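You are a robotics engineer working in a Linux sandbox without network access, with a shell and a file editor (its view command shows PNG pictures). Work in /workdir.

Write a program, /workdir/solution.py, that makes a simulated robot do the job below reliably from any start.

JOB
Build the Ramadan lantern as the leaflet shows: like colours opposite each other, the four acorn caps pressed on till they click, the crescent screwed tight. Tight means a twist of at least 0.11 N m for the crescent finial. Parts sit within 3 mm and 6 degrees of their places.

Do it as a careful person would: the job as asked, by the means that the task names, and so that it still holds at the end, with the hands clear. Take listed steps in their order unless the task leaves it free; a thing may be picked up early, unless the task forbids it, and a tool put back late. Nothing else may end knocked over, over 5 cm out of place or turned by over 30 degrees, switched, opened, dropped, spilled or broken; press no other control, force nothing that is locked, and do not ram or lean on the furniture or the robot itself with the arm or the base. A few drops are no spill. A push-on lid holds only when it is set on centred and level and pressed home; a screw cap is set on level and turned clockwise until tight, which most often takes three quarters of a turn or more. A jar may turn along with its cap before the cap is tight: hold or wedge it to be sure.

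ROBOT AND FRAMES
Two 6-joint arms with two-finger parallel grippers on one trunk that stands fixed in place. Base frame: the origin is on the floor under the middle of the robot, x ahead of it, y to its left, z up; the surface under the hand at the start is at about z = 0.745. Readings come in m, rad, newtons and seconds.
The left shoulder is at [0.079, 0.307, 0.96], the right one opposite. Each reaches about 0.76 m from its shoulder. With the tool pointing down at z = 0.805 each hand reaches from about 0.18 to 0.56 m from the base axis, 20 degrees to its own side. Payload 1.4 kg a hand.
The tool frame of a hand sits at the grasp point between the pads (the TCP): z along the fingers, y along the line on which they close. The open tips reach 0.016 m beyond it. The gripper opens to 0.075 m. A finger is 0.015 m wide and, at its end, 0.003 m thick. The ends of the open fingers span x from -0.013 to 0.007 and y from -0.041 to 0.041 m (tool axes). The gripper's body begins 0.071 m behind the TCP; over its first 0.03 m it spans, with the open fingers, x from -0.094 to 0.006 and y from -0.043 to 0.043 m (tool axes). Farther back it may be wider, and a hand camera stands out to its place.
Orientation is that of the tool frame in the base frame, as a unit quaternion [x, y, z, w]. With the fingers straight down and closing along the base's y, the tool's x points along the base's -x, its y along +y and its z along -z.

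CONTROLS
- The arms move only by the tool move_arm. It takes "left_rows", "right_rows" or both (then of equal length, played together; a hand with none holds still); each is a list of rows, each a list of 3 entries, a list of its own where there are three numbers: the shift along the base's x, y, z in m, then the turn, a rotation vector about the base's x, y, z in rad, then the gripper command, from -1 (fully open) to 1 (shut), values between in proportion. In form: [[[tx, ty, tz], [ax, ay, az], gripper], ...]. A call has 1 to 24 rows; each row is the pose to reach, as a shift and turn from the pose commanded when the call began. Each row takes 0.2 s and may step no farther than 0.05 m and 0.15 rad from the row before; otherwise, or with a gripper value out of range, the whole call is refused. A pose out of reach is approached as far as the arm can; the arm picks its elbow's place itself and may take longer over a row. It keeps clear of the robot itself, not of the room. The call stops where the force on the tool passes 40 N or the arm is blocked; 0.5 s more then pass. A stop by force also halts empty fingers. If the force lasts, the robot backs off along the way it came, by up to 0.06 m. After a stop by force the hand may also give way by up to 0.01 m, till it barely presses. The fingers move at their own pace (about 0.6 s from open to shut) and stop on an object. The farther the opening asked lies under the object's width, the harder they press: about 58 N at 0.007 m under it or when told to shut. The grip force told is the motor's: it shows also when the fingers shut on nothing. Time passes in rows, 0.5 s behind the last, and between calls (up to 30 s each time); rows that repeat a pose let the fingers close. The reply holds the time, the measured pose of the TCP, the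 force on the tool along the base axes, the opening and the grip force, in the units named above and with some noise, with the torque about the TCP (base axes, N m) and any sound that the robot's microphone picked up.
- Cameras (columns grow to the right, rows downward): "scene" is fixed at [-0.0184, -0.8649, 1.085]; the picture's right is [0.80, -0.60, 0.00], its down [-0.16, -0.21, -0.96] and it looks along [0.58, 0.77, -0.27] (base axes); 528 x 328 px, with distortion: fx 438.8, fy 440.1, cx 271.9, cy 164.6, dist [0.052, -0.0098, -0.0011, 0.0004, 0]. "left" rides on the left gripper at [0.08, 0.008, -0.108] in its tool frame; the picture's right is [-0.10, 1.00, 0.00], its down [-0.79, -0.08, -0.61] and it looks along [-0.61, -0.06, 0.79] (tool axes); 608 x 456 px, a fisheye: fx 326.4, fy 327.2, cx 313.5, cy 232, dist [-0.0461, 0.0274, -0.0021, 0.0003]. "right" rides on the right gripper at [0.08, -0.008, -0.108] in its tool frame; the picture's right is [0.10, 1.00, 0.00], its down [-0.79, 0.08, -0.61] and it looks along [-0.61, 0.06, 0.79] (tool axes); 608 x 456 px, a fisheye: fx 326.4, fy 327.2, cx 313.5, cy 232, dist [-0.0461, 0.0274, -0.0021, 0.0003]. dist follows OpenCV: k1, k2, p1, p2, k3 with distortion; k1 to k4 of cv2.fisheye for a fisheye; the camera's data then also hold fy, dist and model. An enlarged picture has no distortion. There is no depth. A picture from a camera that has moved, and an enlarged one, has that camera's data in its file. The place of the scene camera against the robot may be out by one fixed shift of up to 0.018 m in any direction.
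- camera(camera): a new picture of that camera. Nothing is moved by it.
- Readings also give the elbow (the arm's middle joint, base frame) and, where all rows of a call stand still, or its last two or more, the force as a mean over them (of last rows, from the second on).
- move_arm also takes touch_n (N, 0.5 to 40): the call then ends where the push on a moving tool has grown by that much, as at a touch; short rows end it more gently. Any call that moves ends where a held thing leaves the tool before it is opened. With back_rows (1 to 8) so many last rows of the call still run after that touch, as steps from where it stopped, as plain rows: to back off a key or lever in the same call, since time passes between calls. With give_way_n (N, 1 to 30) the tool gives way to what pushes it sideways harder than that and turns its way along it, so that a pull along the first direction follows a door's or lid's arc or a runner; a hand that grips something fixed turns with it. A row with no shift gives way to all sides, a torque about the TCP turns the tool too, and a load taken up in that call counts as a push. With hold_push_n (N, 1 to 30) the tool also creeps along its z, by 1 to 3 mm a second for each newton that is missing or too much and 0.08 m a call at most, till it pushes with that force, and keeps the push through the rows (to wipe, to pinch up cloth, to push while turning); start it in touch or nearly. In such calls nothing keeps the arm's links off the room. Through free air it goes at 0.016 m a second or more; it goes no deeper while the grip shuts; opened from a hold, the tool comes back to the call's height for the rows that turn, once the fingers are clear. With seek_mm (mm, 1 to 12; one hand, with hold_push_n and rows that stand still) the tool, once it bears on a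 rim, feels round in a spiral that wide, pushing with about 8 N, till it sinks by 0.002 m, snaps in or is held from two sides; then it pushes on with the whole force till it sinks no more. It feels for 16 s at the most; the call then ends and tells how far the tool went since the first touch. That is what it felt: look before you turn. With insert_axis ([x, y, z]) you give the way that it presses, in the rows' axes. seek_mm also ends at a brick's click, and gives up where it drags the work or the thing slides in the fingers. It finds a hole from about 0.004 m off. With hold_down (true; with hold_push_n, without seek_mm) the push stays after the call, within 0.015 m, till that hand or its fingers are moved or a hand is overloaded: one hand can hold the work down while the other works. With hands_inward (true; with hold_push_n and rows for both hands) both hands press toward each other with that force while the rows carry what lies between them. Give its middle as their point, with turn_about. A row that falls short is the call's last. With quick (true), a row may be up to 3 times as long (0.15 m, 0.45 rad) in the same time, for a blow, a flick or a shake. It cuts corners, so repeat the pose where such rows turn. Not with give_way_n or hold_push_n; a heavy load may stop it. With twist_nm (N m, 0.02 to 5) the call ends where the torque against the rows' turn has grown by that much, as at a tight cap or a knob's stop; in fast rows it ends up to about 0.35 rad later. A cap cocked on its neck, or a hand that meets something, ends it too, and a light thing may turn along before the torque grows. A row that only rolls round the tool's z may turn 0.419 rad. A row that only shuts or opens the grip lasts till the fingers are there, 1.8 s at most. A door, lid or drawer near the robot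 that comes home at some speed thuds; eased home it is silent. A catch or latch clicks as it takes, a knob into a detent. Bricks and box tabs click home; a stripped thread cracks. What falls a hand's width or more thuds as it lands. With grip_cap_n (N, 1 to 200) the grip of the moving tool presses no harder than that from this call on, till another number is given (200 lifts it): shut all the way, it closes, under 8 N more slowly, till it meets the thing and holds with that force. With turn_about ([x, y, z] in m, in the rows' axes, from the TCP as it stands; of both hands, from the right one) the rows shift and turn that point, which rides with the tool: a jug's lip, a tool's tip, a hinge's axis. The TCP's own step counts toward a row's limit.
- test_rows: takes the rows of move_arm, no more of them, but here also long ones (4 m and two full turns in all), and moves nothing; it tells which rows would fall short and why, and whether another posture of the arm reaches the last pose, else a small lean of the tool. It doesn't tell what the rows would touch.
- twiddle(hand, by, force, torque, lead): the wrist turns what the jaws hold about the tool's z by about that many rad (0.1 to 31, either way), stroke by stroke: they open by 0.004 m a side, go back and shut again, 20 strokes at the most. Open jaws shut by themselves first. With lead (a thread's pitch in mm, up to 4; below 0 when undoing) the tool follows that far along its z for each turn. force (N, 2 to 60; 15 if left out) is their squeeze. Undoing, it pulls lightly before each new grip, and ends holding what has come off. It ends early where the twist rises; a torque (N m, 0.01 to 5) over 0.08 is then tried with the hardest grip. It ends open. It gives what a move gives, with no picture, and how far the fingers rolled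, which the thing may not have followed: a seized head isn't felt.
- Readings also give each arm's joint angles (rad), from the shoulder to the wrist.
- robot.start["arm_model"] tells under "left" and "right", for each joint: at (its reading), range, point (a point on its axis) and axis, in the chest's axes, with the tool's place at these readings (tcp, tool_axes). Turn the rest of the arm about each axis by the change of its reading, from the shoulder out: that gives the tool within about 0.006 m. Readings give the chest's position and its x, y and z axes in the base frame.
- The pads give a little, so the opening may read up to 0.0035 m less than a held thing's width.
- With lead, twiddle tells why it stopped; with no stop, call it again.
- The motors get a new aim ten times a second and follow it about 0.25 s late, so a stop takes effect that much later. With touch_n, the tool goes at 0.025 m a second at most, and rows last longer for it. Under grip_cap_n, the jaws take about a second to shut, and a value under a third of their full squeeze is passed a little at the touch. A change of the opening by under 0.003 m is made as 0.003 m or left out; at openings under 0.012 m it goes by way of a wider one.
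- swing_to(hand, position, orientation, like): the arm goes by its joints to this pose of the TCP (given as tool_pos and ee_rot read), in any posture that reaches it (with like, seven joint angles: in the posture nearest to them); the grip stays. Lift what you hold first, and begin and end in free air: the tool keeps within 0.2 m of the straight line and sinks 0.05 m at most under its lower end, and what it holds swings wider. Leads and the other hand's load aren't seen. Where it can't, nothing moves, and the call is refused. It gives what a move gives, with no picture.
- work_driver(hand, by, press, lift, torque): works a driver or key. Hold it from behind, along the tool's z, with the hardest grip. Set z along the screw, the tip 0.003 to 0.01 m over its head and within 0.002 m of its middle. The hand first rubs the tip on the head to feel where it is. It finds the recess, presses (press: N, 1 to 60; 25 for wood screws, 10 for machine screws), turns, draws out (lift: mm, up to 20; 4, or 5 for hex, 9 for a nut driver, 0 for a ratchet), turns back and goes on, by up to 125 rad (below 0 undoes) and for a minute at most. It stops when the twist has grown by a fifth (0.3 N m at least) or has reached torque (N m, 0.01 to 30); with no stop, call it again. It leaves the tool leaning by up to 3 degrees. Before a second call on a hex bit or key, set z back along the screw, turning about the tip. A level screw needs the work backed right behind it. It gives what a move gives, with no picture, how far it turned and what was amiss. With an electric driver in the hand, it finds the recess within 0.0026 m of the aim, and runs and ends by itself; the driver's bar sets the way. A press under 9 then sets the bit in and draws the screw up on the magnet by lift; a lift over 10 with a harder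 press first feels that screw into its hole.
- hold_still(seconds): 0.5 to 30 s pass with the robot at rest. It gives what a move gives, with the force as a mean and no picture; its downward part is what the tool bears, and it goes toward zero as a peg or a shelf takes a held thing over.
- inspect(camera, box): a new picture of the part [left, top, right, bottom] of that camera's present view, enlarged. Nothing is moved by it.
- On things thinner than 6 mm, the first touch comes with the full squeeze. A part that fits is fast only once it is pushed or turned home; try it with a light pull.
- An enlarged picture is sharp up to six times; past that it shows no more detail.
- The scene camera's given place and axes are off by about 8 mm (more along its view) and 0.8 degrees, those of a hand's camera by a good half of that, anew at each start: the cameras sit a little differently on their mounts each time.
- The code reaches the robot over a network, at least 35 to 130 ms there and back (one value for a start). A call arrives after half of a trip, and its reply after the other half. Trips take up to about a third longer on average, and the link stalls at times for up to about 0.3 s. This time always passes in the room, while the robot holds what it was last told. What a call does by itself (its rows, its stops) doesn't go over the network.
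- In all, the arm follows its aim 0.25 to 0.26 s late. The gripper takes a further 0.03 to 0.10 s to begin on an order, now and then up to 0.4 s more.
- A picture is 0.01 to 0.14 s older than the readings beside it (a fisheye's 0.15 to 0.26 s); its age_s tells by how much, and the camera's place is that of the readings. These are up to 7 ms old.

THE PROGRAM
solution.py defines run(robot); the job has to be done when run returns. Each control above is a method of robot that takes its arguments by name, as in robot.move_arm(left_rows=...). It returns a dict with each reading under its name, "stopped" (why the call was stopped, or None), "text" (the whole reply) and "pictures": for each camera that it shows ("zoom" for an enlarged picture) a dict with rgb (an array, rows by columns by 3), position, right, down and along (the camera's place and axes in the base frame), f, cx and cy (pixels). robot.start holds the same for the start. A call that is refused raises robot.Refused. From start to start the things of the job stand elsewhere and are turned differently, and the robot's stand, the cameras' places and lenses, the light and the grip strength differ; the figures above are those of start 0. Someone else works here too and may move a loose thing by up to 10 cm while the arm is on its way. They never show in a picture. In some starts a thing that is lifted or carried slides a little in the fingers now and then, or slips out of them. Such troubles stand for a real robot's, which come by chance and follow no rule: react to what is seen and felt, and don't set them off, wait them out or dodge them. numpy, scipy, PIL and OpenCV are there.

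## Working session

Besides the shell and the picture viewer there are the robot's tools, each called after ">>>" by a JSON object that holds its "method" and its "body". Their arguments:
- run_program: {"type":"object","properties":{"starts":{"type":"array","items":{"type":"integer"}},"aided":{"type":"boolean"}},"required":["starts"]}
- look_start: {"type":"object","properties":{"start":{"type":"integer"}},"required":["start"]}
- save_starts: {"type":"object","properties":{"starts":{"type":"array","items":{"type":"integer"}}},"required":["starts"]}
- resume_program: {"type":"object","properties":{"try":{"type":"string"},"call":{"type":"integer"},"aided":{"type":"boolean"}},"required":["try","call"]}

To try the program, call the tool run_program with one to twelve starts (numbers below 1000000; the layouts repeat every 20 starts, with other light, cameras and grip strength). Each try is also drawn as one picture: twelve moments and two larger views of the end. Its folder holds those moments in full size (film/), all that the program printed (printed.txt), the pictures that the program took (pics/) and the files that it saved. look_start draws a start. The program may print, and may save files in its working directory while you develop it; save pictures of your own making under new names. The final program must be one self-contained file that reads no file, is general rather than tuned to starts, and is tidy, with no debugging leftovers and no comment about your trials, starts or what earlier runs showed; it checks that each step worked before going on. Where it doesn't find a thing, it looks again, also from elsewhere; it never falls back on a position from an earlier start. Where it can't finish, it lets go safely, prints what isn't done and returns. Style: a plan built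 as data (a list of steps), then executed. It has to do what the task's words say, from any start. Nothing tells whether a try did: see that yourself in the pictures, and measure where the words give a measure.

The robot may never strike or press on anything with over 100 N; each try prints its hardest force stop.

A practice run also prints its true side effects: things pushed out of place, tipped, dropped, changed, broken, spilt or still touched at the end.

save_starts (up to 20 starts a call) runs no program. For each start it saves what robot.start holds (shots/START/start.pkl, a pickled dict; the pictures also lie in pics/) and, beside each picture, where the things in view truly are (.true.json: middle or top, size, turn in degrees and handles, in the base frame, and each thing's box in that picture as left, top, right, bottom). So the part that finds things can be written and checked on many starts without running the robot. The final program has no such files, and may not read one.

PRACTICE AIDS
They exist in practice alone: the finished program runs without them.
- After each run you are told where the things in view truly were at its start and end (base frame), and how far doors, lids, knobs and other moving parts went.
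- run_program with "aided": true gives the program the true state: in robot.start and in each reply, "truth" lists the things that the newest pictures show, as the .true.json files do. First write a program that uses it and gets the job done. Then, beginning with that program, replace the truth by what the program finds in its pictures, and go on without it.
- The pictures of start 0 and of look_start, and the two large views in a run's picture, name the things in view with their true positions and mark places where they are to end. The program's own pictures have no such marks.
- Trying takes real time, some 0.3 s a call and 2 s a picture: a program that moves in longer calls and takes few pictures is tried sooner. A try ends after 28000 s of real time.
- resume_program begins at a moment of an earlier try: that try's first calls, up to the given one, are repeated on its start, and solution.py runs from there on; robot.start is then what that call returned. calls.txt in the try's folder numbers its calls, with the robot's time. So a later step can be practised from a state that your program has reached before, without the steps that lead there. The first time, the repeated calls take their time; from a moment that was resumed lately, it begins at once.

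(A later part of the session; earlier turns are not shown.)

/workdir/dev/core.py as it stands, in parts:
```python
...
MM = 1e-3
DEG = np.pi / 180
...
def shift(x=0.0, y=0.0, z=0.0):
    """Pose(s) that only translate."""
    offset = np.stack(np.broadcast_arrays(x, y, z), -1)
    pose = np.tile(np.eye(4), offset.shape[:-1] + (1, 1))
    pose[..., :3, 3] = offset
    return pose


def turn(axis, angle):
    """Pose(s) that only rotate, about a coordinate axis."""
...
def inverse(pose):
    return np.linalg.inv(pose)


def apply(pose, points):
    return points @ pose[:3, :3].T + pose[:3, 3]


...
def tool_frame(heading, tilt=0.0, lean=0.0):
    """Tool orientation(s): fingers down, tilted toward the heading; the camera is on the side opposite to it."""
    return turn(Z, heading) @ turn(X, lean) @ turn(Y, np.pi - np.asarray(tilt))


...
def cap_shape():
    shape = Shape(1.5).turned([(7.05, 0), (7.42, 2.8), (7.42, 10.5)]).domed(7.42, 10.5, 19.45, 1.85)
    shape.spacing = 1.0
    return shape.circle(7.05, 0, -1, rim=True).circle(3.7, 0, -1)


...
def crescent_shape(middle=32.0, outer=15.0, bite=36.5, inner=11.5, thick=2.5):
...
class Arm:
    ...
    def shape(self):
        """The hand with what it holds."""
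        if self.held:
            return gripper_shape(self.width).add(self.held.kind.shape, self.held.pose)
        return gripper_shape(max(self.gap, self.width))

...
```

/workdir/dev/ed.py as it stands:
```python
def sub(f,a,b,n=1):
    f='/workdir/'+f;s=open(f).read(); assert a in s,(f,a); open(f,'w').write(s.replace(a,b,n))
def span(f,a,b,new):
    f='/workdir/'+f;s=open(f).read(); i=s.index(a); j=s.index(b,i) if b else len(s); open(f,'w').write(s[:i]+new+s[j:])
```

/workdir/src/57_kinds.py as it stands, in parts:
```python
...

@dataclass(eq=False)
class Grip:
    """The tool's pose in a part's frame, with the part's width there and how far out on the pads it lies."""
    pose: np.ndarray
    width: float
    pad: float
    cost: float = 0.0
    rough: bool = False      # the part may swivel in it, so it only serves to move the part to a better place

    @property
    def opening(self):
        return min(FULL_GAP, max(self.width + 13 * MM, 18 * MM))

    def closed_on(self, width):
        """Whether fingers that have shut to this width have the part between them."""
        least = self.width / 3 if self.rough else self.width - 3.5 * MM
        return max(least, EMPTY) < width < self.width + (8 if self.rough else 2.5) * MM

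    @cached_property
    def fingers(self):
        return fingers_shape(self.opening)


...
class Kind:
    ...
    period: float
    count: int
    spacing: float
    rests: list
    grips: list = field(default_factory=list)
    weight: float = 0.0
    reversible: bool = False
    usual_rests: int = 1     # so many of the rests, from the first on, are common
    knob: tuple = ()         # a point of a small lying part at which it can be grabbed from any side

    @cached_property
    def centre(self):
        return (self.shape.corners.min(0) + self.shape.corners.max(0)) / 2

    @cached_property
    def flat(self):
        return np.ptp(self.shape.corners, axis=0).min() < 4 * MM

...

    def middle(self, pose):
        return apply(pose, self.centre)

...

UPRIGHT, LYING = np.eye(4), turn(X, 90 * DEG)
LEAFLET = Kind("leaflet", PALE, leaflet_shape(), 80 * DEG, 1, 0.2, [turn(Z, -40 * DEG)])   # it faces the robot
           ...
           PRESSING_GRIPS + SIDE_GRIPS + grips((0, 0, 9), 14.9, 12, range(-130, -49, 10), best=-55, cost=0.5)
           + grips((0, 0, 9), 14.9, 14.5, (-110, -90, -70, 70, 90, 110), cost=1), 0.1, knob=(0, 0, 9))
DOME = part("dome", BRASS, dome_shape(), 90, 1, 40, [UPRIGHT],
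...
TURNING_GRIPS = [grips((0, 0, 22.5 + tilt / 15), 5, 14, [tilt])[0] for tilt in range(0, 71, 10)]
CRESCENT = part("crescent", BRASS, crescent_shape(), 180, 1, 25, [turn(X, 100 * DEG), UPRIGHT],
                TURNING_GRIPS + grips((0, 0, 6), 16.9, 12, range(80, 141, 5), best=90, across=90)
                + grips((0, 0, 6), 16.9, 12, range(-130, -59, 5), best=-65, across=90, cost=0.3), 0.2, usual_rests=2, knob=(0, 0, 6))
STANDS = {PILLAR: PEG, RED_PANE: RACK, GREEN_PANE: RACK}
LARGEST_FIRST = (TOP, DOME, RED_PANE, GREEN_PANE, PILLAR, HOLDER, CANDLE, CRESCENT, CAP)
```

```bash
cd /workdir; grep -n -B14 -A3 "left the tool" runs/032_start30/log.txt | head -24 | cut -c1-150; echo; grep -n -B9 -A2 "! move_arm.*left the tool" runs/032_start40/log.txt | cut -c1-150; echo;  grep -n -B3 "TROUBLE the acorn cap has" runs/032_start30/log.txt | cut -c1-150; tail -8 runs/032_start30/log.txt | cut -c1-150; grep -n -B12 "TROUBLE the cres" runs/032_start37/log.txt | cut -c1-150;  grep -n -B7 "TROUBLE the fing" runs/032_start40/log.txt | cut -c1-150
```

```text
1- 141.3  stock [0.52  0.098] [('plate', 520, -184), ('dome', 565, -301), ('pane', 559, 347), ('pane', 443, 463), ('pane', 435, 355), ('pane', 565, 45
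2- 156.3    fit001 examine cap q0.84 n119 s0.9 [-11.3, 12.1, 0.0, -1.9, 1.2, 150.6] 
3- 156.3  > grasp acorn cap right at [ 0.656 -0.215  0.753] tilt 41 head 13 cost 2.13
4- 162.4    fit002 grasp cap q0.79 n127 s3.5 [-2.1, -1.6, -1.5, 0.7, 0.3, -0.4] 0.79 0.79
5- 166.0      settle      n13 off [0.0, 0.2, 2.8, -0.1, -0.2, -0.0] z 34.9 F [-1.0, 0.0, 0.1] w 34.0  
6- 169.0      reach_down  n12 off [-1.3, 0.6, -0.6, -0.0, 0.2, 0.1] z 15.6 F [-4.9, -0.9, 0.3] w 34.0  
7- 170.2      set_gap     n2  off [-1.7, 0.7, -0.3, -0.1, 0.3, 0.2] z 15.9 F [-4.6, -1.5, 0.5] w 20.1  
8- 172.6      withdraw    n9  off [-3.1, 1.7, -7.4, -0.2, 0.8, 0.3] z 52.8 F [-4.0, -0.5, -1.0] w 19.7  
9- 172.6  > put_down [ 0.3   -0.03   0.752]
10- 175.8  > carry tilt 40 head 60 room 0.72
11: 177.1   ! move_arm stopped in row 2 (right hand): the held thing left the tool; the commanded pose is now the measured one {'stopped in row 2 (rig
12- 177.1      settle      n12 off [0.0, 0.0, 0.0, 0.0, 0.0, 0.0] z 55.1 F [0.3, -0.3, 0.8] w 0.0  W 0.09
13: 177.1 TROUBLE the right arm was stopped: stopped in row 2 (right hand): the held thing left the tool; the commanded pose is now the measured one
14- 177.8      relax       n1  off [0.0, 0.1, -0.1, -0.0, -0.1, 0.1] z 55.0 F [-0.2, -0.3, -0.5] w 0.0 M [0.02, 0.03, -0.02] 
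15- 179.0      set_gap     n1  off [-0.7, 0.6, -0.0, -0.1, -0.1, 0.3] z 55.1 F [1.0, 0.8, -0.5] w 34.0  
16- 180.2      withdraw    n3  off [-1.6, -0.2, -2.7, -0.1, 0.4, 0.2] z 58.7 F [0.0, 0.0, -0.4] w 34.0  

49- 295.8      set_gap     n1  off [-0.2, -0.8, 0.0, -0.1, 0.1, 0.0] z 20.3 F [-1.2, -1.8, -0.5] w 33.3  
50- 298.2      withdraw    n9  off [0.7, 0.4, -0.5, 0.2, -0.1, 0.2] z 62.4 F [0.0, -1.2, -0.4] w 33.3  
51- 300.0    fit010 examine cap q0.90 n93 s0.4 [-0.9, 0.0, -2.1, 0.5, -1.8, -2.2] 
52- 304.6    fit011 examine cap q0.82 n131 s0.5 [-1.1, -0.9, 1.2, 0.0, 1.0, 0.8] 
53- 304.6  > grasp acorn cap right at [ 0.255 -0.043  0.753] tilt 20 head 119 cost 0.56
54- 309.7    fit012 grasp cap q0.82 n86 s1.0 [0.5, -0.1, -0.2, -0.1, -0.5, 0.2] 0.82 0.85
55- 313.5      settle      n13 off [-0.1, 1.2, 0.4, 0.2, -0.2, 0.3] z 35.8 F [-0.8, -1.5, -0.2] w 33.3  
56- 316.6      reach_down  n12 off [0.9, -1.1, -0.4, -0.3, -0.0, -0.2] z 19.1 F [1.5, 1.3, 0.1] w 33.3  
57- 317.8      set_gap     n2  off [-0.4, -0.6, -0.3, -0.3, 0.0, -0.0] z 19.1 F [-0.7, -0.9, -0.2] w 20.1  
58: 320.2   ! move_arm stopped in row 8 (right hand): the held thing left the tool; the commanded pose is now the measured one {'stopped in row 8 (rig
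59- 320.2      withdraw    n9  off [0.0, 0.0, 0.0, 0.0, 0.0, 0.0] z 61.4 F [1.0, 0.3, 0.3] w 0.0  
60- 320.2 TROUBLE the right arm was stopped: stopped in row 8 (right hand): the held thing left the tool; the commanded pose is now the measured one
--
153- 642.4      withdraw    n9  off [0.7, -0.5, 0.1, -0.2, -0.5, 0.1] z 69.4 F [-0.2, 0.0, -0.2] w 53.5  
154- 644.6    fit028 examine crescent q0.82 n298 s1.7 [-1.5, 0.9, -0.4, -1.1, -0.5, -13.4] 
155- 649.9    fit029 examine crescent q0.83 n302 s1.2 [0.0, 0.1, 0.4, 0.0, 0.0, 0.0] 
156- 649.9  > grasp crescent right at [ 0.335 -0.482  0.758] tilt 19 head 47 cost 0.86
157- 656.8    fit030 grasp crescent q0.81 n291 s1.7 [0.8, 0.6, -0.0, -0.1, -0.4, 0.2] 0.81 0.82
158- 660.7      settle      n13 off [0.6, -0.7, 0.5, -0.3, -0.2, 0.1] z 43.9 F [-1.1, 1.0, -0.2] w 41.6  
159- 663.8      reach_down  n12 off [1.7, -0.5, 2.9, -0.0, -0.4, 0.1] z 30.3 F [2.3, -2.1, 0.3] w 41.6  
160- 666.2      reach_down  n9  off [1.8, -1.6, 2.8, -0.3, -0.4, 0.1] z 30.2 F [1.2, -1.6, 0.8] w 41.6  
161- 668.7      reach_down  n9  off [1.4, -2.5, 2.4, -0.3, -0.5, 0.0] z 29.8 F [0.1, 0.3, 1.4] w 41.6  
162: 669.7   ! move_arm stopped in row 2 (right hand): the held thing left the tool; the commanded pose is now the measured one {'stopped in row 2 (ri
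163- 669.7      set_gap     n2  off [0.0, 0.0, 0.0, 0.0, 0.0, 0.0] z 30.4 F [0.7, 0.2, 1.8] w 0.0  
164- 669.7 TROUBLE the fingers missed the crescent

36- 302.0    fit007 examine cap q0.80 n123 s1.6 [0.8, -2.1, 4.4, -2.2, 10.4, 14.1] 
37- 302.0  > grasp acorn cap left at [ 0.3   -0.039  0.754] tilt 20 head -75 cost 0.60
38- 311.4    fit008 grasp cap q0.00 n89 s0.4 [0.3, 0.3, 0.0, -0.0, -0.0, -0.0] 0.00 0.00
39: 311.4 TROUBLE the acorn cap has moved
 559.1      set_gap     n1  off [0.7, 0.6, 0.5, 0.3, -0.1, -0.2] z 18.3 F [0.0, 0.0, -0.8] w 29.6  
 561.4      withdraw    n9  off [-1.4, 0.3, -2.2, -0.0, 0.4, 0.2] z 59.5 F [-1.2, -0.6, -0.1] w 29.6  
 566.5    fit021 examine cap q0.87 n127 s1.4 [-0.4, 1.0, -0.2, -0.7, -1.0, -15.6] 
 572.1    fit022 examine crescent q0.79 n268 s1.3 [-0.8, -1.4, -0.7, 0.2, 0.1, -4.7] 
 577.1    fit023 examine crescent q0.73 n268 s1.9 [0.2, 1.3, -0.5, -0.0, 0.0, 0.2] 
 582.0    fit024 examine crescent q0.73 n268 s1.5 [-0.7, 0.1, 0.3, 0.1, -0.0, -0.2] 
 587.4    fit025 examine crescent q0.81 n268 s1.0 [1.3, 0.0, 0.3, -0.1, -0.0, 0.1] 
 592.8    fit026 examine crescent q0.77 n266 s1.4 [0.1, -0.9, -0.2, -0.4, -0.1, -0.4] 
207- 696.3      set_gap     n2  off [0.5, 0.3, -0.0, -0.2, 0.1, 0.0] z 19.8 F [-2.4, -1.6, 0.2] w 15.9  
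208- 698.7      withdraw    n9  off [1.3, -2.7, -1.7, -0.1, 0.3, -0.1] z 62.1 F [-1.9, -2.4, 0.2] w 15.9  
209- 698.7  > put_down [ 0.27  -0.009  0.755]
210- 702.0  > carry tilt 0 head -0 room 0.69
211- 705.0      settle      n12 off [-0.8, -0.5, -0.1, 0.2, -0.2, -0.3] z 46.0 F [0.5, -0.5, 0.0] w 15.9  W 0.34
212- 708.1      put_down    n13 off [0.1, 0.4, -2.7, 0.2, 0.0, -0.1] z 29.4 F [-1.2, 0.2, 0.1] w 15.9  
213- 711.3      put_down    n13 off [1.0, -1.7, 3.2, 0.0, -0.2, -0.3] z 21.4 F [2.0, -1.5, 2.0] w 15.9  
214- 712.9      release     n5  off [0.0, 1.1, 0.2, 0.0, 0.1, 0.2] z 21.5 F [-2.8, 1.2, -0.2] w 15.9  
215- 714.1      set_gap     n1  off [-0.1, 1.2, 0.3, 0.0, 0.1, 0.2] z 21.7 F [-2.4, 1.6, -0.5] w 58.1  
216- 716.5      withdraw    n9  off [1.8, 1.7, 0.3, 0.2, -0.4, 0.2] z 64.4 F [1.3, -0.5, -0.5] w 58.1  
217- 718.6    fit036 examine crescent q0.32 n243 s1.4 [-14.7, 20.9, -11.3, 89.5, 46.0, -3.6] 
218- 726.9    fit037 examine crescent q0.25 n284 s1.4 [-15.4, 41.9, 2.1, 4.5, -6.6, 155.5] 
219: 726.9 TROUBLE the crescent is not where it was
157- 656.8    fit030 grasp crescent q0.81 n291 s1.7 [0.8, 0.6, -0.0, -0.1, -0.4, 0.2] 0.81 0.82
158- 660.7      settle      n13 off [0.6, -0.7, 0.5, -0.3, -0.2, 0.1] z 43.9 F [-1.1, 1.0, -0.2] w 41.6  
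159- 663.8      reach_down  n12 off [1.7, -0.5, 2.9, -0.0, -0.4, 0.1] z 30.3 F [2.3, -2.1, 0.3] w 41.6  
160- 666.2      reach_down  n9  off [1.8, -1.6, 2.8, -0.3, -0.4, 0.1] z 30.2 F [1.2, -1.6, 0.8] w 41.6  
161- 668.7      reach_down  n9  off [1.4, -2.5, 2.4, -0.3, -0.5, 0.0] z 29.8 F [0.1, 0.3, 1.4] w 41.6  
162- 669.7   ! move_arm stopped in row 2 (right hand): the held thing left the tool; the commanded pose is now the measured one {'stopped in row 2 (ri
163- 669.7      set_gap     n2  off [0.0, 0.0, 0.0, 0.0, 0.0, 0.0] z 30.4 F [0.7, 0.2, 1.8] w 0.0  
164: 669.7 TROUBLE the fingers missed the crescent
```

```bash
cd /workdir && export OMP_NUM_THREADS=1 OPENBLAS_NUM_THREADS=1 && cat > /tmp/e.py <<'E'
from ed import *
K='src/57_kinds.py'
span(K,'    @cached_property\n    def rough_grips','    def middle(self, pose)','')
sub(K,'    knob: tuple = ()         # a point of a small lying part at which it can be grabbed from any side\n','    rough_grips: list = field(default_factory=list)\n')
sub(K,'''@dataclass(eq=False)
class Kind:''','''def oblique_grips(shape, orientation, contact, angles):
    """Rough grips on a small part that lies so, closing at these angles to its axis.

    Half of them are set back a little, for a part that lies against something.
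    """
    found = []
    headings = {(half + sign * angle) % 360 for half in (0, 180) for sign in (1, -1) for angle in angles}
    for heading, setback in itertools.product(sorted(headings), (0, 3)):
        frame = shift(*np.array(contact) * MM) @ inverse(orientation) @ turn(Z, heading * DEG) @ shift(setback * MM)
        points = apply(inverse(frame), shape.skin)
        across = points[np.abs(points[:, X]) < 7 * MM, Y]
        for tilt in (-20, 0, 20, 40):
            pad = (11 + abs(tilt) / 16) * MM
            pose = frame @ shift(y=(across.min() + across.max()) / 2) @ tool_frame(0, tilt * DEG) @ shift(z=-pad)
            found.append(Grip(pose, np.ptp(across), pad, 0.6 + setback / 10, rough=True))
    return found


@dataclass(eq=False)
class Kind:''')
sub(K,'0.1, knob=(0, 0, 9))','0.1,\n           rough_grips=oblique_grips(cap_shape(), LYING, (0, 0, 9), (0, 15, 45, 60, 75, 90)))   # held corner to corner, it would pop out')
sub(K,'0.2, usual_rests=2, knob=(0, 0, 6))','0.2, usual_rests=2,\n                rough_grips=oblique_grips(crescent_shape(), PROPPED, (0, 0, 6), (45, 60, 75, 90)))')
sub(K,'[turn(X, 100 * DEG), UPRIGHT]','[PROPPED, UPRIGHT]')
sub(K,'UPRIGHT, LYING = np.eye(4), turn(X, 90 * DEG)','UPRIGHT, LYING, PROPPED = np.eye(4), turn(X, 90 * DEG), turn(X, 100 * DEG)')
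E
PYTHONPATH=dev python3 /tmp/e.py && python3 build.py && python3 /tmp/d.py | cut -c1-120 | tail -22; cat build.py
```

```text
crescent [np.float64(38.1), np.float64(19.8), np.float64(19.0), np.float64(16.9), np.float64(19.0), np.float64(19.8), np
acorn cap
  0.54  1.5   1.3   0.7   0.8   0.8   1.0   0.9r  0.9   0.8   0.8   0.9   1.0 
  0.58  0.8r  1.3   1.1   0.8   0.9   1.1   0.9r  1.4   1.3   0.8   0.9   1.1 
  0.61  0.8r  0.8r  1.3   1.0   1.3   0.9r  0.9r  0.8r  1.4   1.5   1.0r  1.0r
  0.64  1.2r  1.1r  1.1r  1.5   1.1r  1.4r  1.1r  1.1r  1.1r  1.7   1.3r  1.3r
  0.66   --    --    --    --    --    --    --    --    --    --    --    -- 
crescent
  0.54  1.0r  0.7   0.9   0.6   0.9   1.0   0.9r  1.0   0.8   0.7   0.8   1.0 
  0.58  1.2r  1.1   0.7   0.8   0.9   1.5   1.2r  1.3r  0.9   0.9   1.2   1.0r
  0.61  1.4r  1.3r  1.1   1.0   1.3   0.8r  1.3r  1.1r  1.1   1.0   1.1   1.4r
  0.64   --   1.4r  1.2   1.0   1.4   1.0r   --    --   1.8r   --   1.8r   -- 
  0.66   --    --   1.8r  1.1   1.6r   --    --    --    --    --    --    -- 
8.072259426116943
out far    1.1r  1.4r  1.1r  1.7   1.0r  1.4r  1.2r  1.8r  1.2r  1.2   1.2r  2.2r
in far     1.0r  1.9   1.0r  0.8   0.9r  2.1   1.6   1.1r  0.9r  1.3   0.8r  1.1r
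in near    0.6r  1.1r  0.7r  0.8   1.5   1.7   1.5   1.6   0.7r  0.7   1.5   2.0 
out near   2.0r  2.9r  1.2r  2.0   1.0r  2.7r  2.0r  1.7r  2.2r  2.0   2.5r  1.8r
out far    1.7r  1.9   1.2r  1.5   1.2r  2.1   1.2r  1.6   1.0   0.7   1.0   1.4 
in far     1.5r  0.8   0.7   0.9   0.9   0.8   1.6r  1.8   1.1r  1.0   0.9r  2.1 
in near    1.4r  1.9   1.0r  1.0   1.0r  1.6   1.4r  0.6   0.6   0.5   0.6   0.7 
out near   1.1   0.8   0.7   0.7   1.0   0.8   3.7r  1.7   1.1   1.3   1.4   2.0 
import glob,sys
text='\n\n'.join(open(f).read().rstrip('\n')+'\n' for f in sorted(glob.glob('/workdir/src/*.py')))
open('/workdir/dev/core.py','w').write(text)
if sys.argv[1:]==['final']: open('/workdir/solution.py','w').write(text)
```

```bash
cd /workdir && export OMP_NUM_THREADS=1 OPENBLAS_NUM_THREADS=1 && sleep 15; (python3 dev/dry.py 031_start23 031_start25 031_start30 031_start31 031_start33 031_start34 > /tmp/dry1.txt 2>&1 &); python3 dev/dry.py 031_start35 031_start36 031_start37 031_start38 031_start39 031_start40 2>&1 | tail -12; sleep 20; cat /tmp/dry1.txt | tail -12
```

```text
031_start35 [0.344 0.004] cpu 38 sim 1151 []
031_start36 [0.352 0.019] cpu 38 sim 1041 []
031_start37 [0.334 0.043] cpu 35 sim 990 []
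031_start38 [ 0.347 -0.026] cpu 34 sim 949 ["18:a pose is out of the right arm's reach"]
031_start39 [0.342 0.052] cpu 35 sim 1055 []
031_start40 [ 0.356 -0.019] cpu 36 sim 1046 []
031_start23 [ 0.339 -0.003] cpu 35 sim 1077 []
031_start25 [ 0.355 -0.018] cpu 34 sim 1014 []
031_start30 [0.345 0.012] cpu 31 sim 938 []
031_start31 [0.359 0.085] cpu 33 sim 1056 ['16:the acorn cap cannot be turned the right way']
031_start33 [0.379 0.083] cpu 31 sim 1019 ['16:the acorn cap cannot be turned the right way']
031_start34 [0.353 0.03 ] cpu 36 sim 981 []
```

```bash
cd /workdir && export OMP_NUM_THREADS=1 OPENBLAS_NUM_THREADS=1 && (python3 dev/dry.py 031_start38 > /tmp/dry1.txt 2>&1 &); python3 dev/dry.py 031_start33 2>&1 | tail -32 | cut -c1-130; sleep 5; tail -8 /tmp/dry1.txt | cut -c1-130
```

```text
 > on pin [0.1, 0.0, 4.6, 0.0, -0.0, 45.0]
 > clasp acorn cap left tilt 0 head -43 cost 0.68 yaw -45 z 111.5
15 press acorn cap 3 onto its rod 2.9s 733
 > grasp acorn cap right at [ 0.271 -0.053  0.757] tilt -10 head -0 cost 0.55
 > put_down [ 0.38  -0.37   0.752]
 > carry tilt 5 head -30 room 0.71
 > grasp acorn cap right at [ 0.33  -0.11   0.754] tilt 0 head 60 cost 1.21
 > put_down [ 0.39  -0.38   0.752]
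 > carry tilt -0 head -0 room 0.63
 > grasp acorn cap right at [ 0.38  -0.38   0.749] tilt -0 head 0 cost 1.36
 > put_down [ 0.39  -0.38   0.752]
 > carry tilt -0 head -0 room 0.63
 > grasp acorn cap right at [ 0.38  -0.38   0.749] tilt -0 head 0 cost 1.36
 > put_down [ 0.39  -0.38   0.752]
 > carry tilt -0 head -0 room 0.63
16 press acorn cap 4 onto its rod 5.7s 860
 > grasp dome right at [ 0.469 -0.195  0.787] tilt 30 head -0 cost 0.69
 > carry tilt 30 head 92 room 0.33
17 set the dome into the collar 0.5s 895
 > grasp crescent right at [ 0.367 -0.243  0.756] tilt 25 head 37 cost 0.55
 > put_down [ 0.38  -0.199  0.76 ]
 > carry tilt 25 head 90 room 0.68
 > grasp crescent right at [ 0.38  -0.22   0.753] tilt -10 head -90 cost 0.77
 > carry tilt 90 head 92 room 0.43
 > on pin [-0.1, 0.1, 1.9, 0.0, -0.0, -8.0]
 > clasp crescent left tilt 30 head -6 cost 0.56 yaw -8 z 180.8
 > clasp crescent right tilt 70 head 85 cost 0.81 yaw 84 z 180.6
 > clasp crescent left tilt 30 head -19 cost 0.96 yaw -21 z 180.4
 > clasp crescent right tilt 70 head 72 cost 0.62 yaw 71 z 180.2
 > clasp crescent left tilt 30 head -16 cost 0.75 yaw -17 z 180.0
18 screw the crescent onto the dome 2.2s 1143
031_start33 [0.379 0.083] cpu 33 sim 1143 ['16:the acorn cap cannot be turned the right way']
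16 press acorn cap 4 onto its rod 3.5s 885
 > grasp dome right at [ 0.497 -0.425  0.787] tilt 30 head -0 cost 0.70
 > carry tilt 30 head 12 room 0.65
17 set the dome into the collar 0.6s 919
 > grasp crescent right at [ 0.425 -0.417  0.756] tilt 30 head -34 cost 0.54
 > carry tilt -70 head -78 room 0.26
18 screw the crescent onto the dome 0.5s 949
031_start38 [ 0.347 -0.026] cpu 36 sim 949 ["18:a pose is out of the right arm's reach"]
```

```bash
cd /workdir && ls && wc -l src/*
```

```text
build.py
dev
pics
runs
shots
solution.py
src
start0
   101 src/00_head.py
   105 src/10_kin.py
   298 src/20_shapes.py
   209 src/30_vision.py
   192 src/40_arm.py
    46 src/50_calib.py
   169 src/55_survey.py
   138 src/57_kinds.py
   141 src/60_room.py
   343 src/70_bench.py
   287 src/80_hands.py
   316 src/85_build.py
    41 src/90_plan.py
  2386 total
```

```bash
cd /workdir && cat src/80_hands.py
```

```text
# ---------------------------------------------------------------------------- handling parts

PICK_HEIGHT = 44 * MM
HOVER = 4 * MM
AWKWARD = 1.5            # the cost of a hold beyond which a rough one may be better
SLIDES = (8 * MM, 16 * MM, 24 * MM)
LIGHT_PUSH = -1.2 * UP
FEELERS = ((0, 0), (2, 0), (-2, 0), (0, 1.7), (0, -1.7), (4, 0), (-4, 0))
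SIDESTEPS = shift(*np.array([[0, 4, -4, 0, 0], [0, 0, 0, 12, -12]]) * MM)
WIGGLE = np.array([turn(Z, k * np.pi / 4) @ shift(min(4, k, 16 - k) * MM) @ turn(Z, -k * np.pi / 4) for k in range(1, 17)])


class Handler(Bench):
    """Picks parts up, carries them and sets them down."""

    # choosing holds

    def holds(self, grips, poses, moves, without=(), among=None, slack=0.0):
        """The best hold for each arm and grip on a part in one of these poses."""
        found = []
        for arm in self.arms:
            obstacles = self.obstacles(arm, without)
            found += [best_hold(arm, grip, poses, moves, obstacles, slack, self.whim * self.random.random(len(poses)))
                      for grip in grips if among is None or any(hold.arm is arm and hold.grip is grip for hold in among)]
        return [hold for hold in found if hold]

    def lift_for(self, thing):
        """How far a thing has to be lifted to be free."""
        if thing is not self.perched:
            return PICK_HEIGHT
        return max(PICK_HEIGHT, TABLE_Z + (ROD_TIP + 20) * MM - apply(thing.pose, thing.kind.shape.corners)[:, 2].min())

    def takes(self, thing, among=None):
        """The holds by which a thing can be taken up.

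        In an awkward place these may be rough ones; in a tight one, such as brush its neighbours or a tray's rim.
        """
        kind = thing.kind
        there = kind.alike(thing.pose), lifts(self.lift_for(thing))
        if among:
            return self.holds(kind.grips, *there, among=among)
        for without, slack in (((), 0.0), ((), 2.5 * MM), (self.table.rims, 2.5 * MM)):
            found = self.holds(kind.grips, *there, without, slack=slack)
            least = min((hold.cost for hold in found), default=np.inf)
            if least > AWKWARD and abs(thing.pose[2, 2]) < 0.5:
                rough = self.holds(kind.rough_grips, *there, without, slack=slack)
                found = [hold for hold in rough if hold.cost + hold.grip.cost < least] or found
            if found:
                return found
        return []

    def free_spots(self, arm, thing):
        """Flat places with much room around them and within easy reach, best first."""
        places = np.mgrid[0.2:0.6:0.01, -0.55:0.55:0.01].reshape(2, -1).T
        radius = np.ptp(thing.kind.shape.corners, axis=0).max() / 2
        places = places[self.table.holds(places, radius + 0.04)]
        places = np.c_[places, self.table.floor(places)]
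        flat = np.vstack([apply(pose, shape.skin) for shape, pose in self.fixtures])
        tall = np.vstack([apply(pose, shape.skin) for shape, pose in self.bodies(without=[thing])])
        edge, room = (cKDTree(points[:, :2]).query(places[:, :2])[0] - radius for points in (flat, tall))
        reach = np.linalg.norm(places[:, :2] - arm.model.stand[:2, 3], axis=1)
        merit = np.minimum(room, 0.09) + 0.3 * np.minimum(edge, 0.05) - 0.4 * np.abs(reach - 0.33)
        spots = []
        for index in sorted(np.flatnonzero((edge > 0.012) & (room > 0.02)), key=lambda index: -merit[index]):
            if len(spots) < 3 and all(np.linalg.norm(places[index] - spot) > 0.06 for spot in spots):
                spots.append(places[index])
        return spots

    def plan_detour(self, thing, takes, gives):
        """The best way to set a thing down so that it can be taken for its goal, as (cost, take, put)."""
        kind, best = thing.kind, NO_PAIR
        for spot in self.free_spots(min(takes, key=lambda hold: hold.cost).arm, thing):
            for pose in kind.ways_to_rest(spot):
                there = kind.grips, kind.alike(pose), lifts(PICK_HEIGHT), [thing]
                onward = best_pair(self.holds(*there, gives), gives)[0]
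                if onward < best[0]:
                    cost, take, put = best_pair(takes, self.holds(*there, takes))
                    best = min(best, (cost + onward, take, put), key=lambda plan: plan[0])
            if best[1]:
                break
        return best

    # the hand's work

    def grasp(self, thing, doubt, take):
        """Shuts the fingers on a thing, whose pose has that covariance, after a second look from just above it.

        Returns the pose that the tool was to have.
        """
        arm, kind = take.arm, thing.kind
        self.go(arm, shift(z=PICK_HEIGHT) @ take.tool, take.grip.opening)
        picture = arm.look(surroundings(kind.shape, thing.pose, 6 * MM))
        roots = np.linalg.cholesky(doubt + ARM_DRIFT), spread_about(shift(*thing.middle), thing.pose, (4, 4, 2), (3, 3, 6))
        fit = likeliest(picture, kind.shape, thing.pose, roots, self.bodies(without=[thing]), kind.colour)
        if fit.quality < GOOD_FIT:
            raise Lost(f"the {kind.name} has moved")
        tool = fit.pose @ inverse(thing.pose) @ take.tool
        thing.pose = fit.pose
        if self.reach_down(arm, tool, 16 * MM, 12 * MM) > 2.5 * MM:
            tool = self.sidestep(arm, tool, take.grip.fingers, self.obstacles(arm, [thing]))
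        self.shut(arm, take.grip, kind)
        return tool

    def sidestep(self, arm, tool, fingers, obstacles):
        """Gets a finger off an edge on which it may stand, pushing the part along if need be. Returns the tool's new pose."""
        level = tool @ turn(Y, np.arctan2(-tool[2, 0], -tool[2, 2]))
        poses = level @ SIDESTEPS @ inverse(level) @ tool
        tool = max(poses[arm.model.room(poses) > 0], key=lambda pose: min(obstacles.clearance(fingers, pose), 3 * MM), default=tool)
        arm.glide(tool, 2 * MM)
        return tool

    def pick(self, thing, fit, take):
        """Takes up a thing that has just been examined."""
        arm, kind = take.arm, thing.kind
        tool = self.grasp(thing, 2 * fit.covariance, take)
        missed = difference(inverse(arm.tool) @ tool, np.eye(4))
        arm.way_out = tool[2, 3] + self.lift_for(thing)
        self.loose.remove(thing)
        arm.held = Thing(kind, nudged(np.eye(4), missed * [1, 0, 1, 0, 1, 0]) @ inverse(take.grip.pose))
        arm.weight, arm.weight_at = kind.weight, arm.held.middle
        self.withdraw(arm)
        if not take.grip.rough:
            self.check_hold(arm)

    def clasp(self, hold, kind, height):
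        """Shuts the fingers on a piece of the lantern, coming down from that height. Returns the pose that the tool was to have."""
        arm, before = hold.arm, self.lantern
        hover = shift(z=height) @ hold.tool
        backs = np.array([0.1, 0] if hover[2, 2] > -0.7 else [0])   # from close by, a much tilted hand sees too little
        arm.gap = hold.grip.opening
        self.go_to_best(self.go, arm, arm.model.joints(shift(*np.outer(-hover[:2, 2], backs)) @ hover), backs)
        tool = self.sight_lantern(arm)[0] @ inverse(before) @ hold.tool
        self.reach_down(arm, tool, height - 18 * MM, 3.5 * MM)
        self.shut(arm, hold.grip, kind)
        return tool

    def unclasp(self, arm):
        arm.relax()
        arm.set_gap(arm.grip.opening)
        self.withdraw(arm)

    def reach_down(self, arm, tool, height, leeway):
        """Brings the open fingers straight down to a pose, having settled at that height over it. Returns how far over it they stay."""
        arm.way_out = arm.aim[2, 3]
        arm.settle(shift(z=height) @ tool, 1.8 * MM)
        for _ in range(3):
            arm.glide(tool, 4 * MM)
            off = difference(arm.tool, tool)[:3]
            if np.linalg.norm(off) < 1.8 * MM:
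                break
        if off[2] > leeway or np.linalg.norm(off[:2]) > 5 * MM + 0.5 * off[2].clip(0):
            raise Lost("something is in the fingers' way")
        return off[2]

    def shut(self, arm, grip, kind):
        arm.grip = grip
        arm.set_gap(0, 2)
        if not grip.closed_on(arm.width):
            raise Lost(f"the fingers missed the {kind.name}")

    def withdraw(self, arm):
        """Lifts the hand straight out from among the things."""
        if arm.way_out is not None:
            arm.glide(shift(z=arm.way_out - arm.aim[2, 3]) @ arm.aim, 7 * MM, 1)
        arm.way_out = None

    def check_hold(self, arm):
        """Sees how the part sits in the fingers; it may have slid down in them."""
        kind, pose = arm.held.kind, arm.tool @ arm.held.pose
        if arm.width > EMPTY:
            picture = arm.look(np.vstack([surroundings(kind.shape, shift(z=-drop) @ pose, 8 * MM) for drop in (0, SLIDES[0])]))
            guess = picture.tool @ arm.held.pose
            pads = shift(*apply(picture.tool, arm.grip.pad * UP)) @ turn(Z, np.arctan2(-picture.tool[0, 1], picture.tool[1, 1]))
            roots = [spread_about(pads, guess, *sizes) for sizes in (((0.6, 0.4, 0.5), (0.4, 0.5, 0.4)), ((2.5, 0.7, 4), (1.5, 8, 1.5)))]
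            unclear = kind.flat or len(picture.edges(kind.shape, guess)[0]) < 70   # seen edge on or end on, a slide does not show
            roots, slides = (roots[:1], ()) if unclear else (roots, SLIDES)
            fit = likeliest(picture, kind.shape, guess, roots, self.bodies(), kind.colour, slides)
            if fit.quality > GOOD_FIT:
                arm.held.pose = inverse(picture.tool) @ fit.pose
            if fit.quality > GOOD_FIT or unclear and arm.grip.closed_on(arm.width):
                return
        raise Lost(f"the {kind.name} is not in the fingers as it should be")

    def watch_hold(self, arm):
        """Has the other arm see how a flat part hangs over the lantern, since the hand's own camera sees it edge on."""
        kind, watcher = arm.held.kind, self.other(arm)
        lantern, hand = self.sight_lantern(arm)[0], (gripper_shape(arm.width), arm.tool)
        pose = arm.tool @ arm.held.pose
        target = (kind.middle(pose) + apply(lantern, 0.1 * UP)) / 2
        with self.avoiding((arm.shape, arm.tool), (FOREARM, arm.model.frames(arm.joints)[2])):
            postures = self.viewpoints(watcher, target, (0.28, 0.38), (5, 55), 25)
            tools = watcher.model.tool(postures)
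            facing = np.abs(unit((tools @ watcher.model.mount)[:, :3, 3] - target) @ pose[:3, 1])
            both = np.vstack([surroundings(kind.shape, pose, 12 * MM), apply(lantern, BASE.shape.corners)])
            try:
                self.go_to_best(self.move, watcher, postures, facing.clip(max=0.7) - 0.1 * np.abs(postures - watcher.joints).max(1))
                seen, picture = self.sight_lantern(watcher, both, [hand])
            finally:
                self.move(watcher, high_pose(watcher, *PARKING))
        change = seen @ inverse(lantern)
        roots = [spread_about(change @ arm.tool, change @ pose, (size, 0.8, size), (0.6, 2 * size, 0.6)) for size in (2, 4)]
        fit = likeliest(picture, kind.shape, change @ pose, roots, self.bodies() + [hand], kind.colour, SLIDES)
        if fit.quality < GOOD_FIT:
            raise Lost(f"the {kind.name} is not in the fingers as it should be")
        arm.held.pose = inverse(change @ arm.tool) @ fit.pose

    def carry(self, arm, poses, moves, height):
        """Carries the held part to that height over the easiest of these poses, and returns this pose."""
        grip = replace(arm.grip, pose=inverse(arm.held.pose))
        hold = best_hold(arm, grip, poses, moves, self.obstacles(arm), 3 * MM)
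        if hold is None:
            raise Trouble(f"the {arm.held.kind.name} cannot be set down as it is held")
        self.go(arm, shift(z=height) @ hold.tool)
        arm.way_out = arm.aim[2, 3]
        return hold.pose

    def feelers(self, tool):
        """A pose of the tool, and then poses a little aside of it."""
        across = unit(tool[:2, 1])
        return [shift(*(ahead * across[::-1] * [1, -1] + aside * across) * MM) @ tool for ahead, aside in FEELERS]

    def feel_down(self, arm, tool, rim, depth, tries=None):
        """Sets the held part lightly on a rim, that high over its seat, till it sinks by the depth.

        Where it does not, it is wiggled, then lifted and set on a little aside. Returns the seat that it has found.
        """
        for number, place in enumerate(self.feelers(tool)[:tries]):
            if number:
                arm.glide(shift(z=rim + HOVER) @ place, 2 * MM, 6)
            goal = shift(z=rim - depth) @ place
            arm.glide(goal, 2 * MM, 5, LIGHT_PUSH)
            if arm.tool[2, 3] > goal[2, 3]:
                arm.shake_through(WIGGLE @ goal, 4)
            if arm.tool[2, 3] < goal[2, 3] and np.linalg.norm(difference(arm.tool, goal)[:2]) < 5.5 * MM:
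                return place
        raise Trouble(f"the {arm.held.kind.name} does not go in")

    def release(self, arm):
        """Lets the held part go where it is and lifts the hand off. Returns the part as a loose thing."""
        thing = Thing(arm.held.kind, arm.tool @ arm.held.pose)
        width = 2 * np.abs(apply(arm.held.pose, thing.kind.shape.corners)[:, 1]).max()
        arm.weight = 0.0
        arm.glide(arm.tool, rest=3)
        arm.set_gap(max(width + 10 * MM, arm.grip.opening) if width < 0.05 else arm.grip.opening)
        arm.held = None
        self.loose.append(thing)
        self.withdraw(arm)
        return thing

    def put_down(self, arm, poses):
        """Sets the held part on the table in one of these poses, and returns it as a loose thing."""
        tool = self.carry(arm, poses, lifts(PICK_HEIGHT), PICK_HEIGHT) @ inverse(arm.held.pose)
        arm.settle(shift(z=26 * MM) @ tool, 1.5 * MM)
        for height in (12, -2):
            arm.glide(shift(z=height * MM) @ tool, 2 * MM, 5, LIGHT_PUSH)
            if arm.tool[2, 3] > arm.aim[2, 3] + 1 * MM:
                break
        return self.release(arm)

    def set_aside(self, arm):
        """Puts the held part down wherever there is room."""
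        kind = arm.held.kind
        poses = [kind.alike(pose) for spot in self.free_spots(arm, arm.held) for pose in kind.ways_to_rest(spot)]
        return self.put_down(arm, np.reshape(poses, (-1, 4, 4)))

    def fetch(self, kind, poses, moves):
        """Gets a part of that kind into a hand so that it can be brought to one of the poses."""
        things = [thing for thing in ([self.perched] if self.perched else self.loose) if thing.kind is kind]
        if not things:
            raise Lost(f"no {kind.name} is in view")
        gives = self.holds(kind.grips, poses, moves, things)
        if not gives:
            raise Trouble(f"the place of the {kind.name} is out of reach")
        thing = min(things, key=lambda thing: min(best_pair(self.takes(thing, gives), gives)[0], 10 + self.random.random()))
        for _ in range(4):
            fit = self.locate(thing)
            takes = self.takes(thing)
            if not takes:
                raise Trouble(f"the {kind.name} cannot be got at")
            cost, take, _ = best_pair(takes, gives)
            detour_cost, detour, put = self.plan_detour(thing, takes, gives) if cost > 4 and not takes[0].grip.rough else NO_PAIR
            if cost < detour_cost + 0.5:
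                return self.pick(thing, fit, take)
            take = detour or min(takes, key=lambda hold: hold.cost + hold.grip.cost)
            self.pick(thing, fit, take)
            thing = self.put_down(take.arm, kind.alike(put.pose)) if put else self.set_aside(take.arm)
        raise Trouble(f"the {kind.name} cannot be turned the right way")
```

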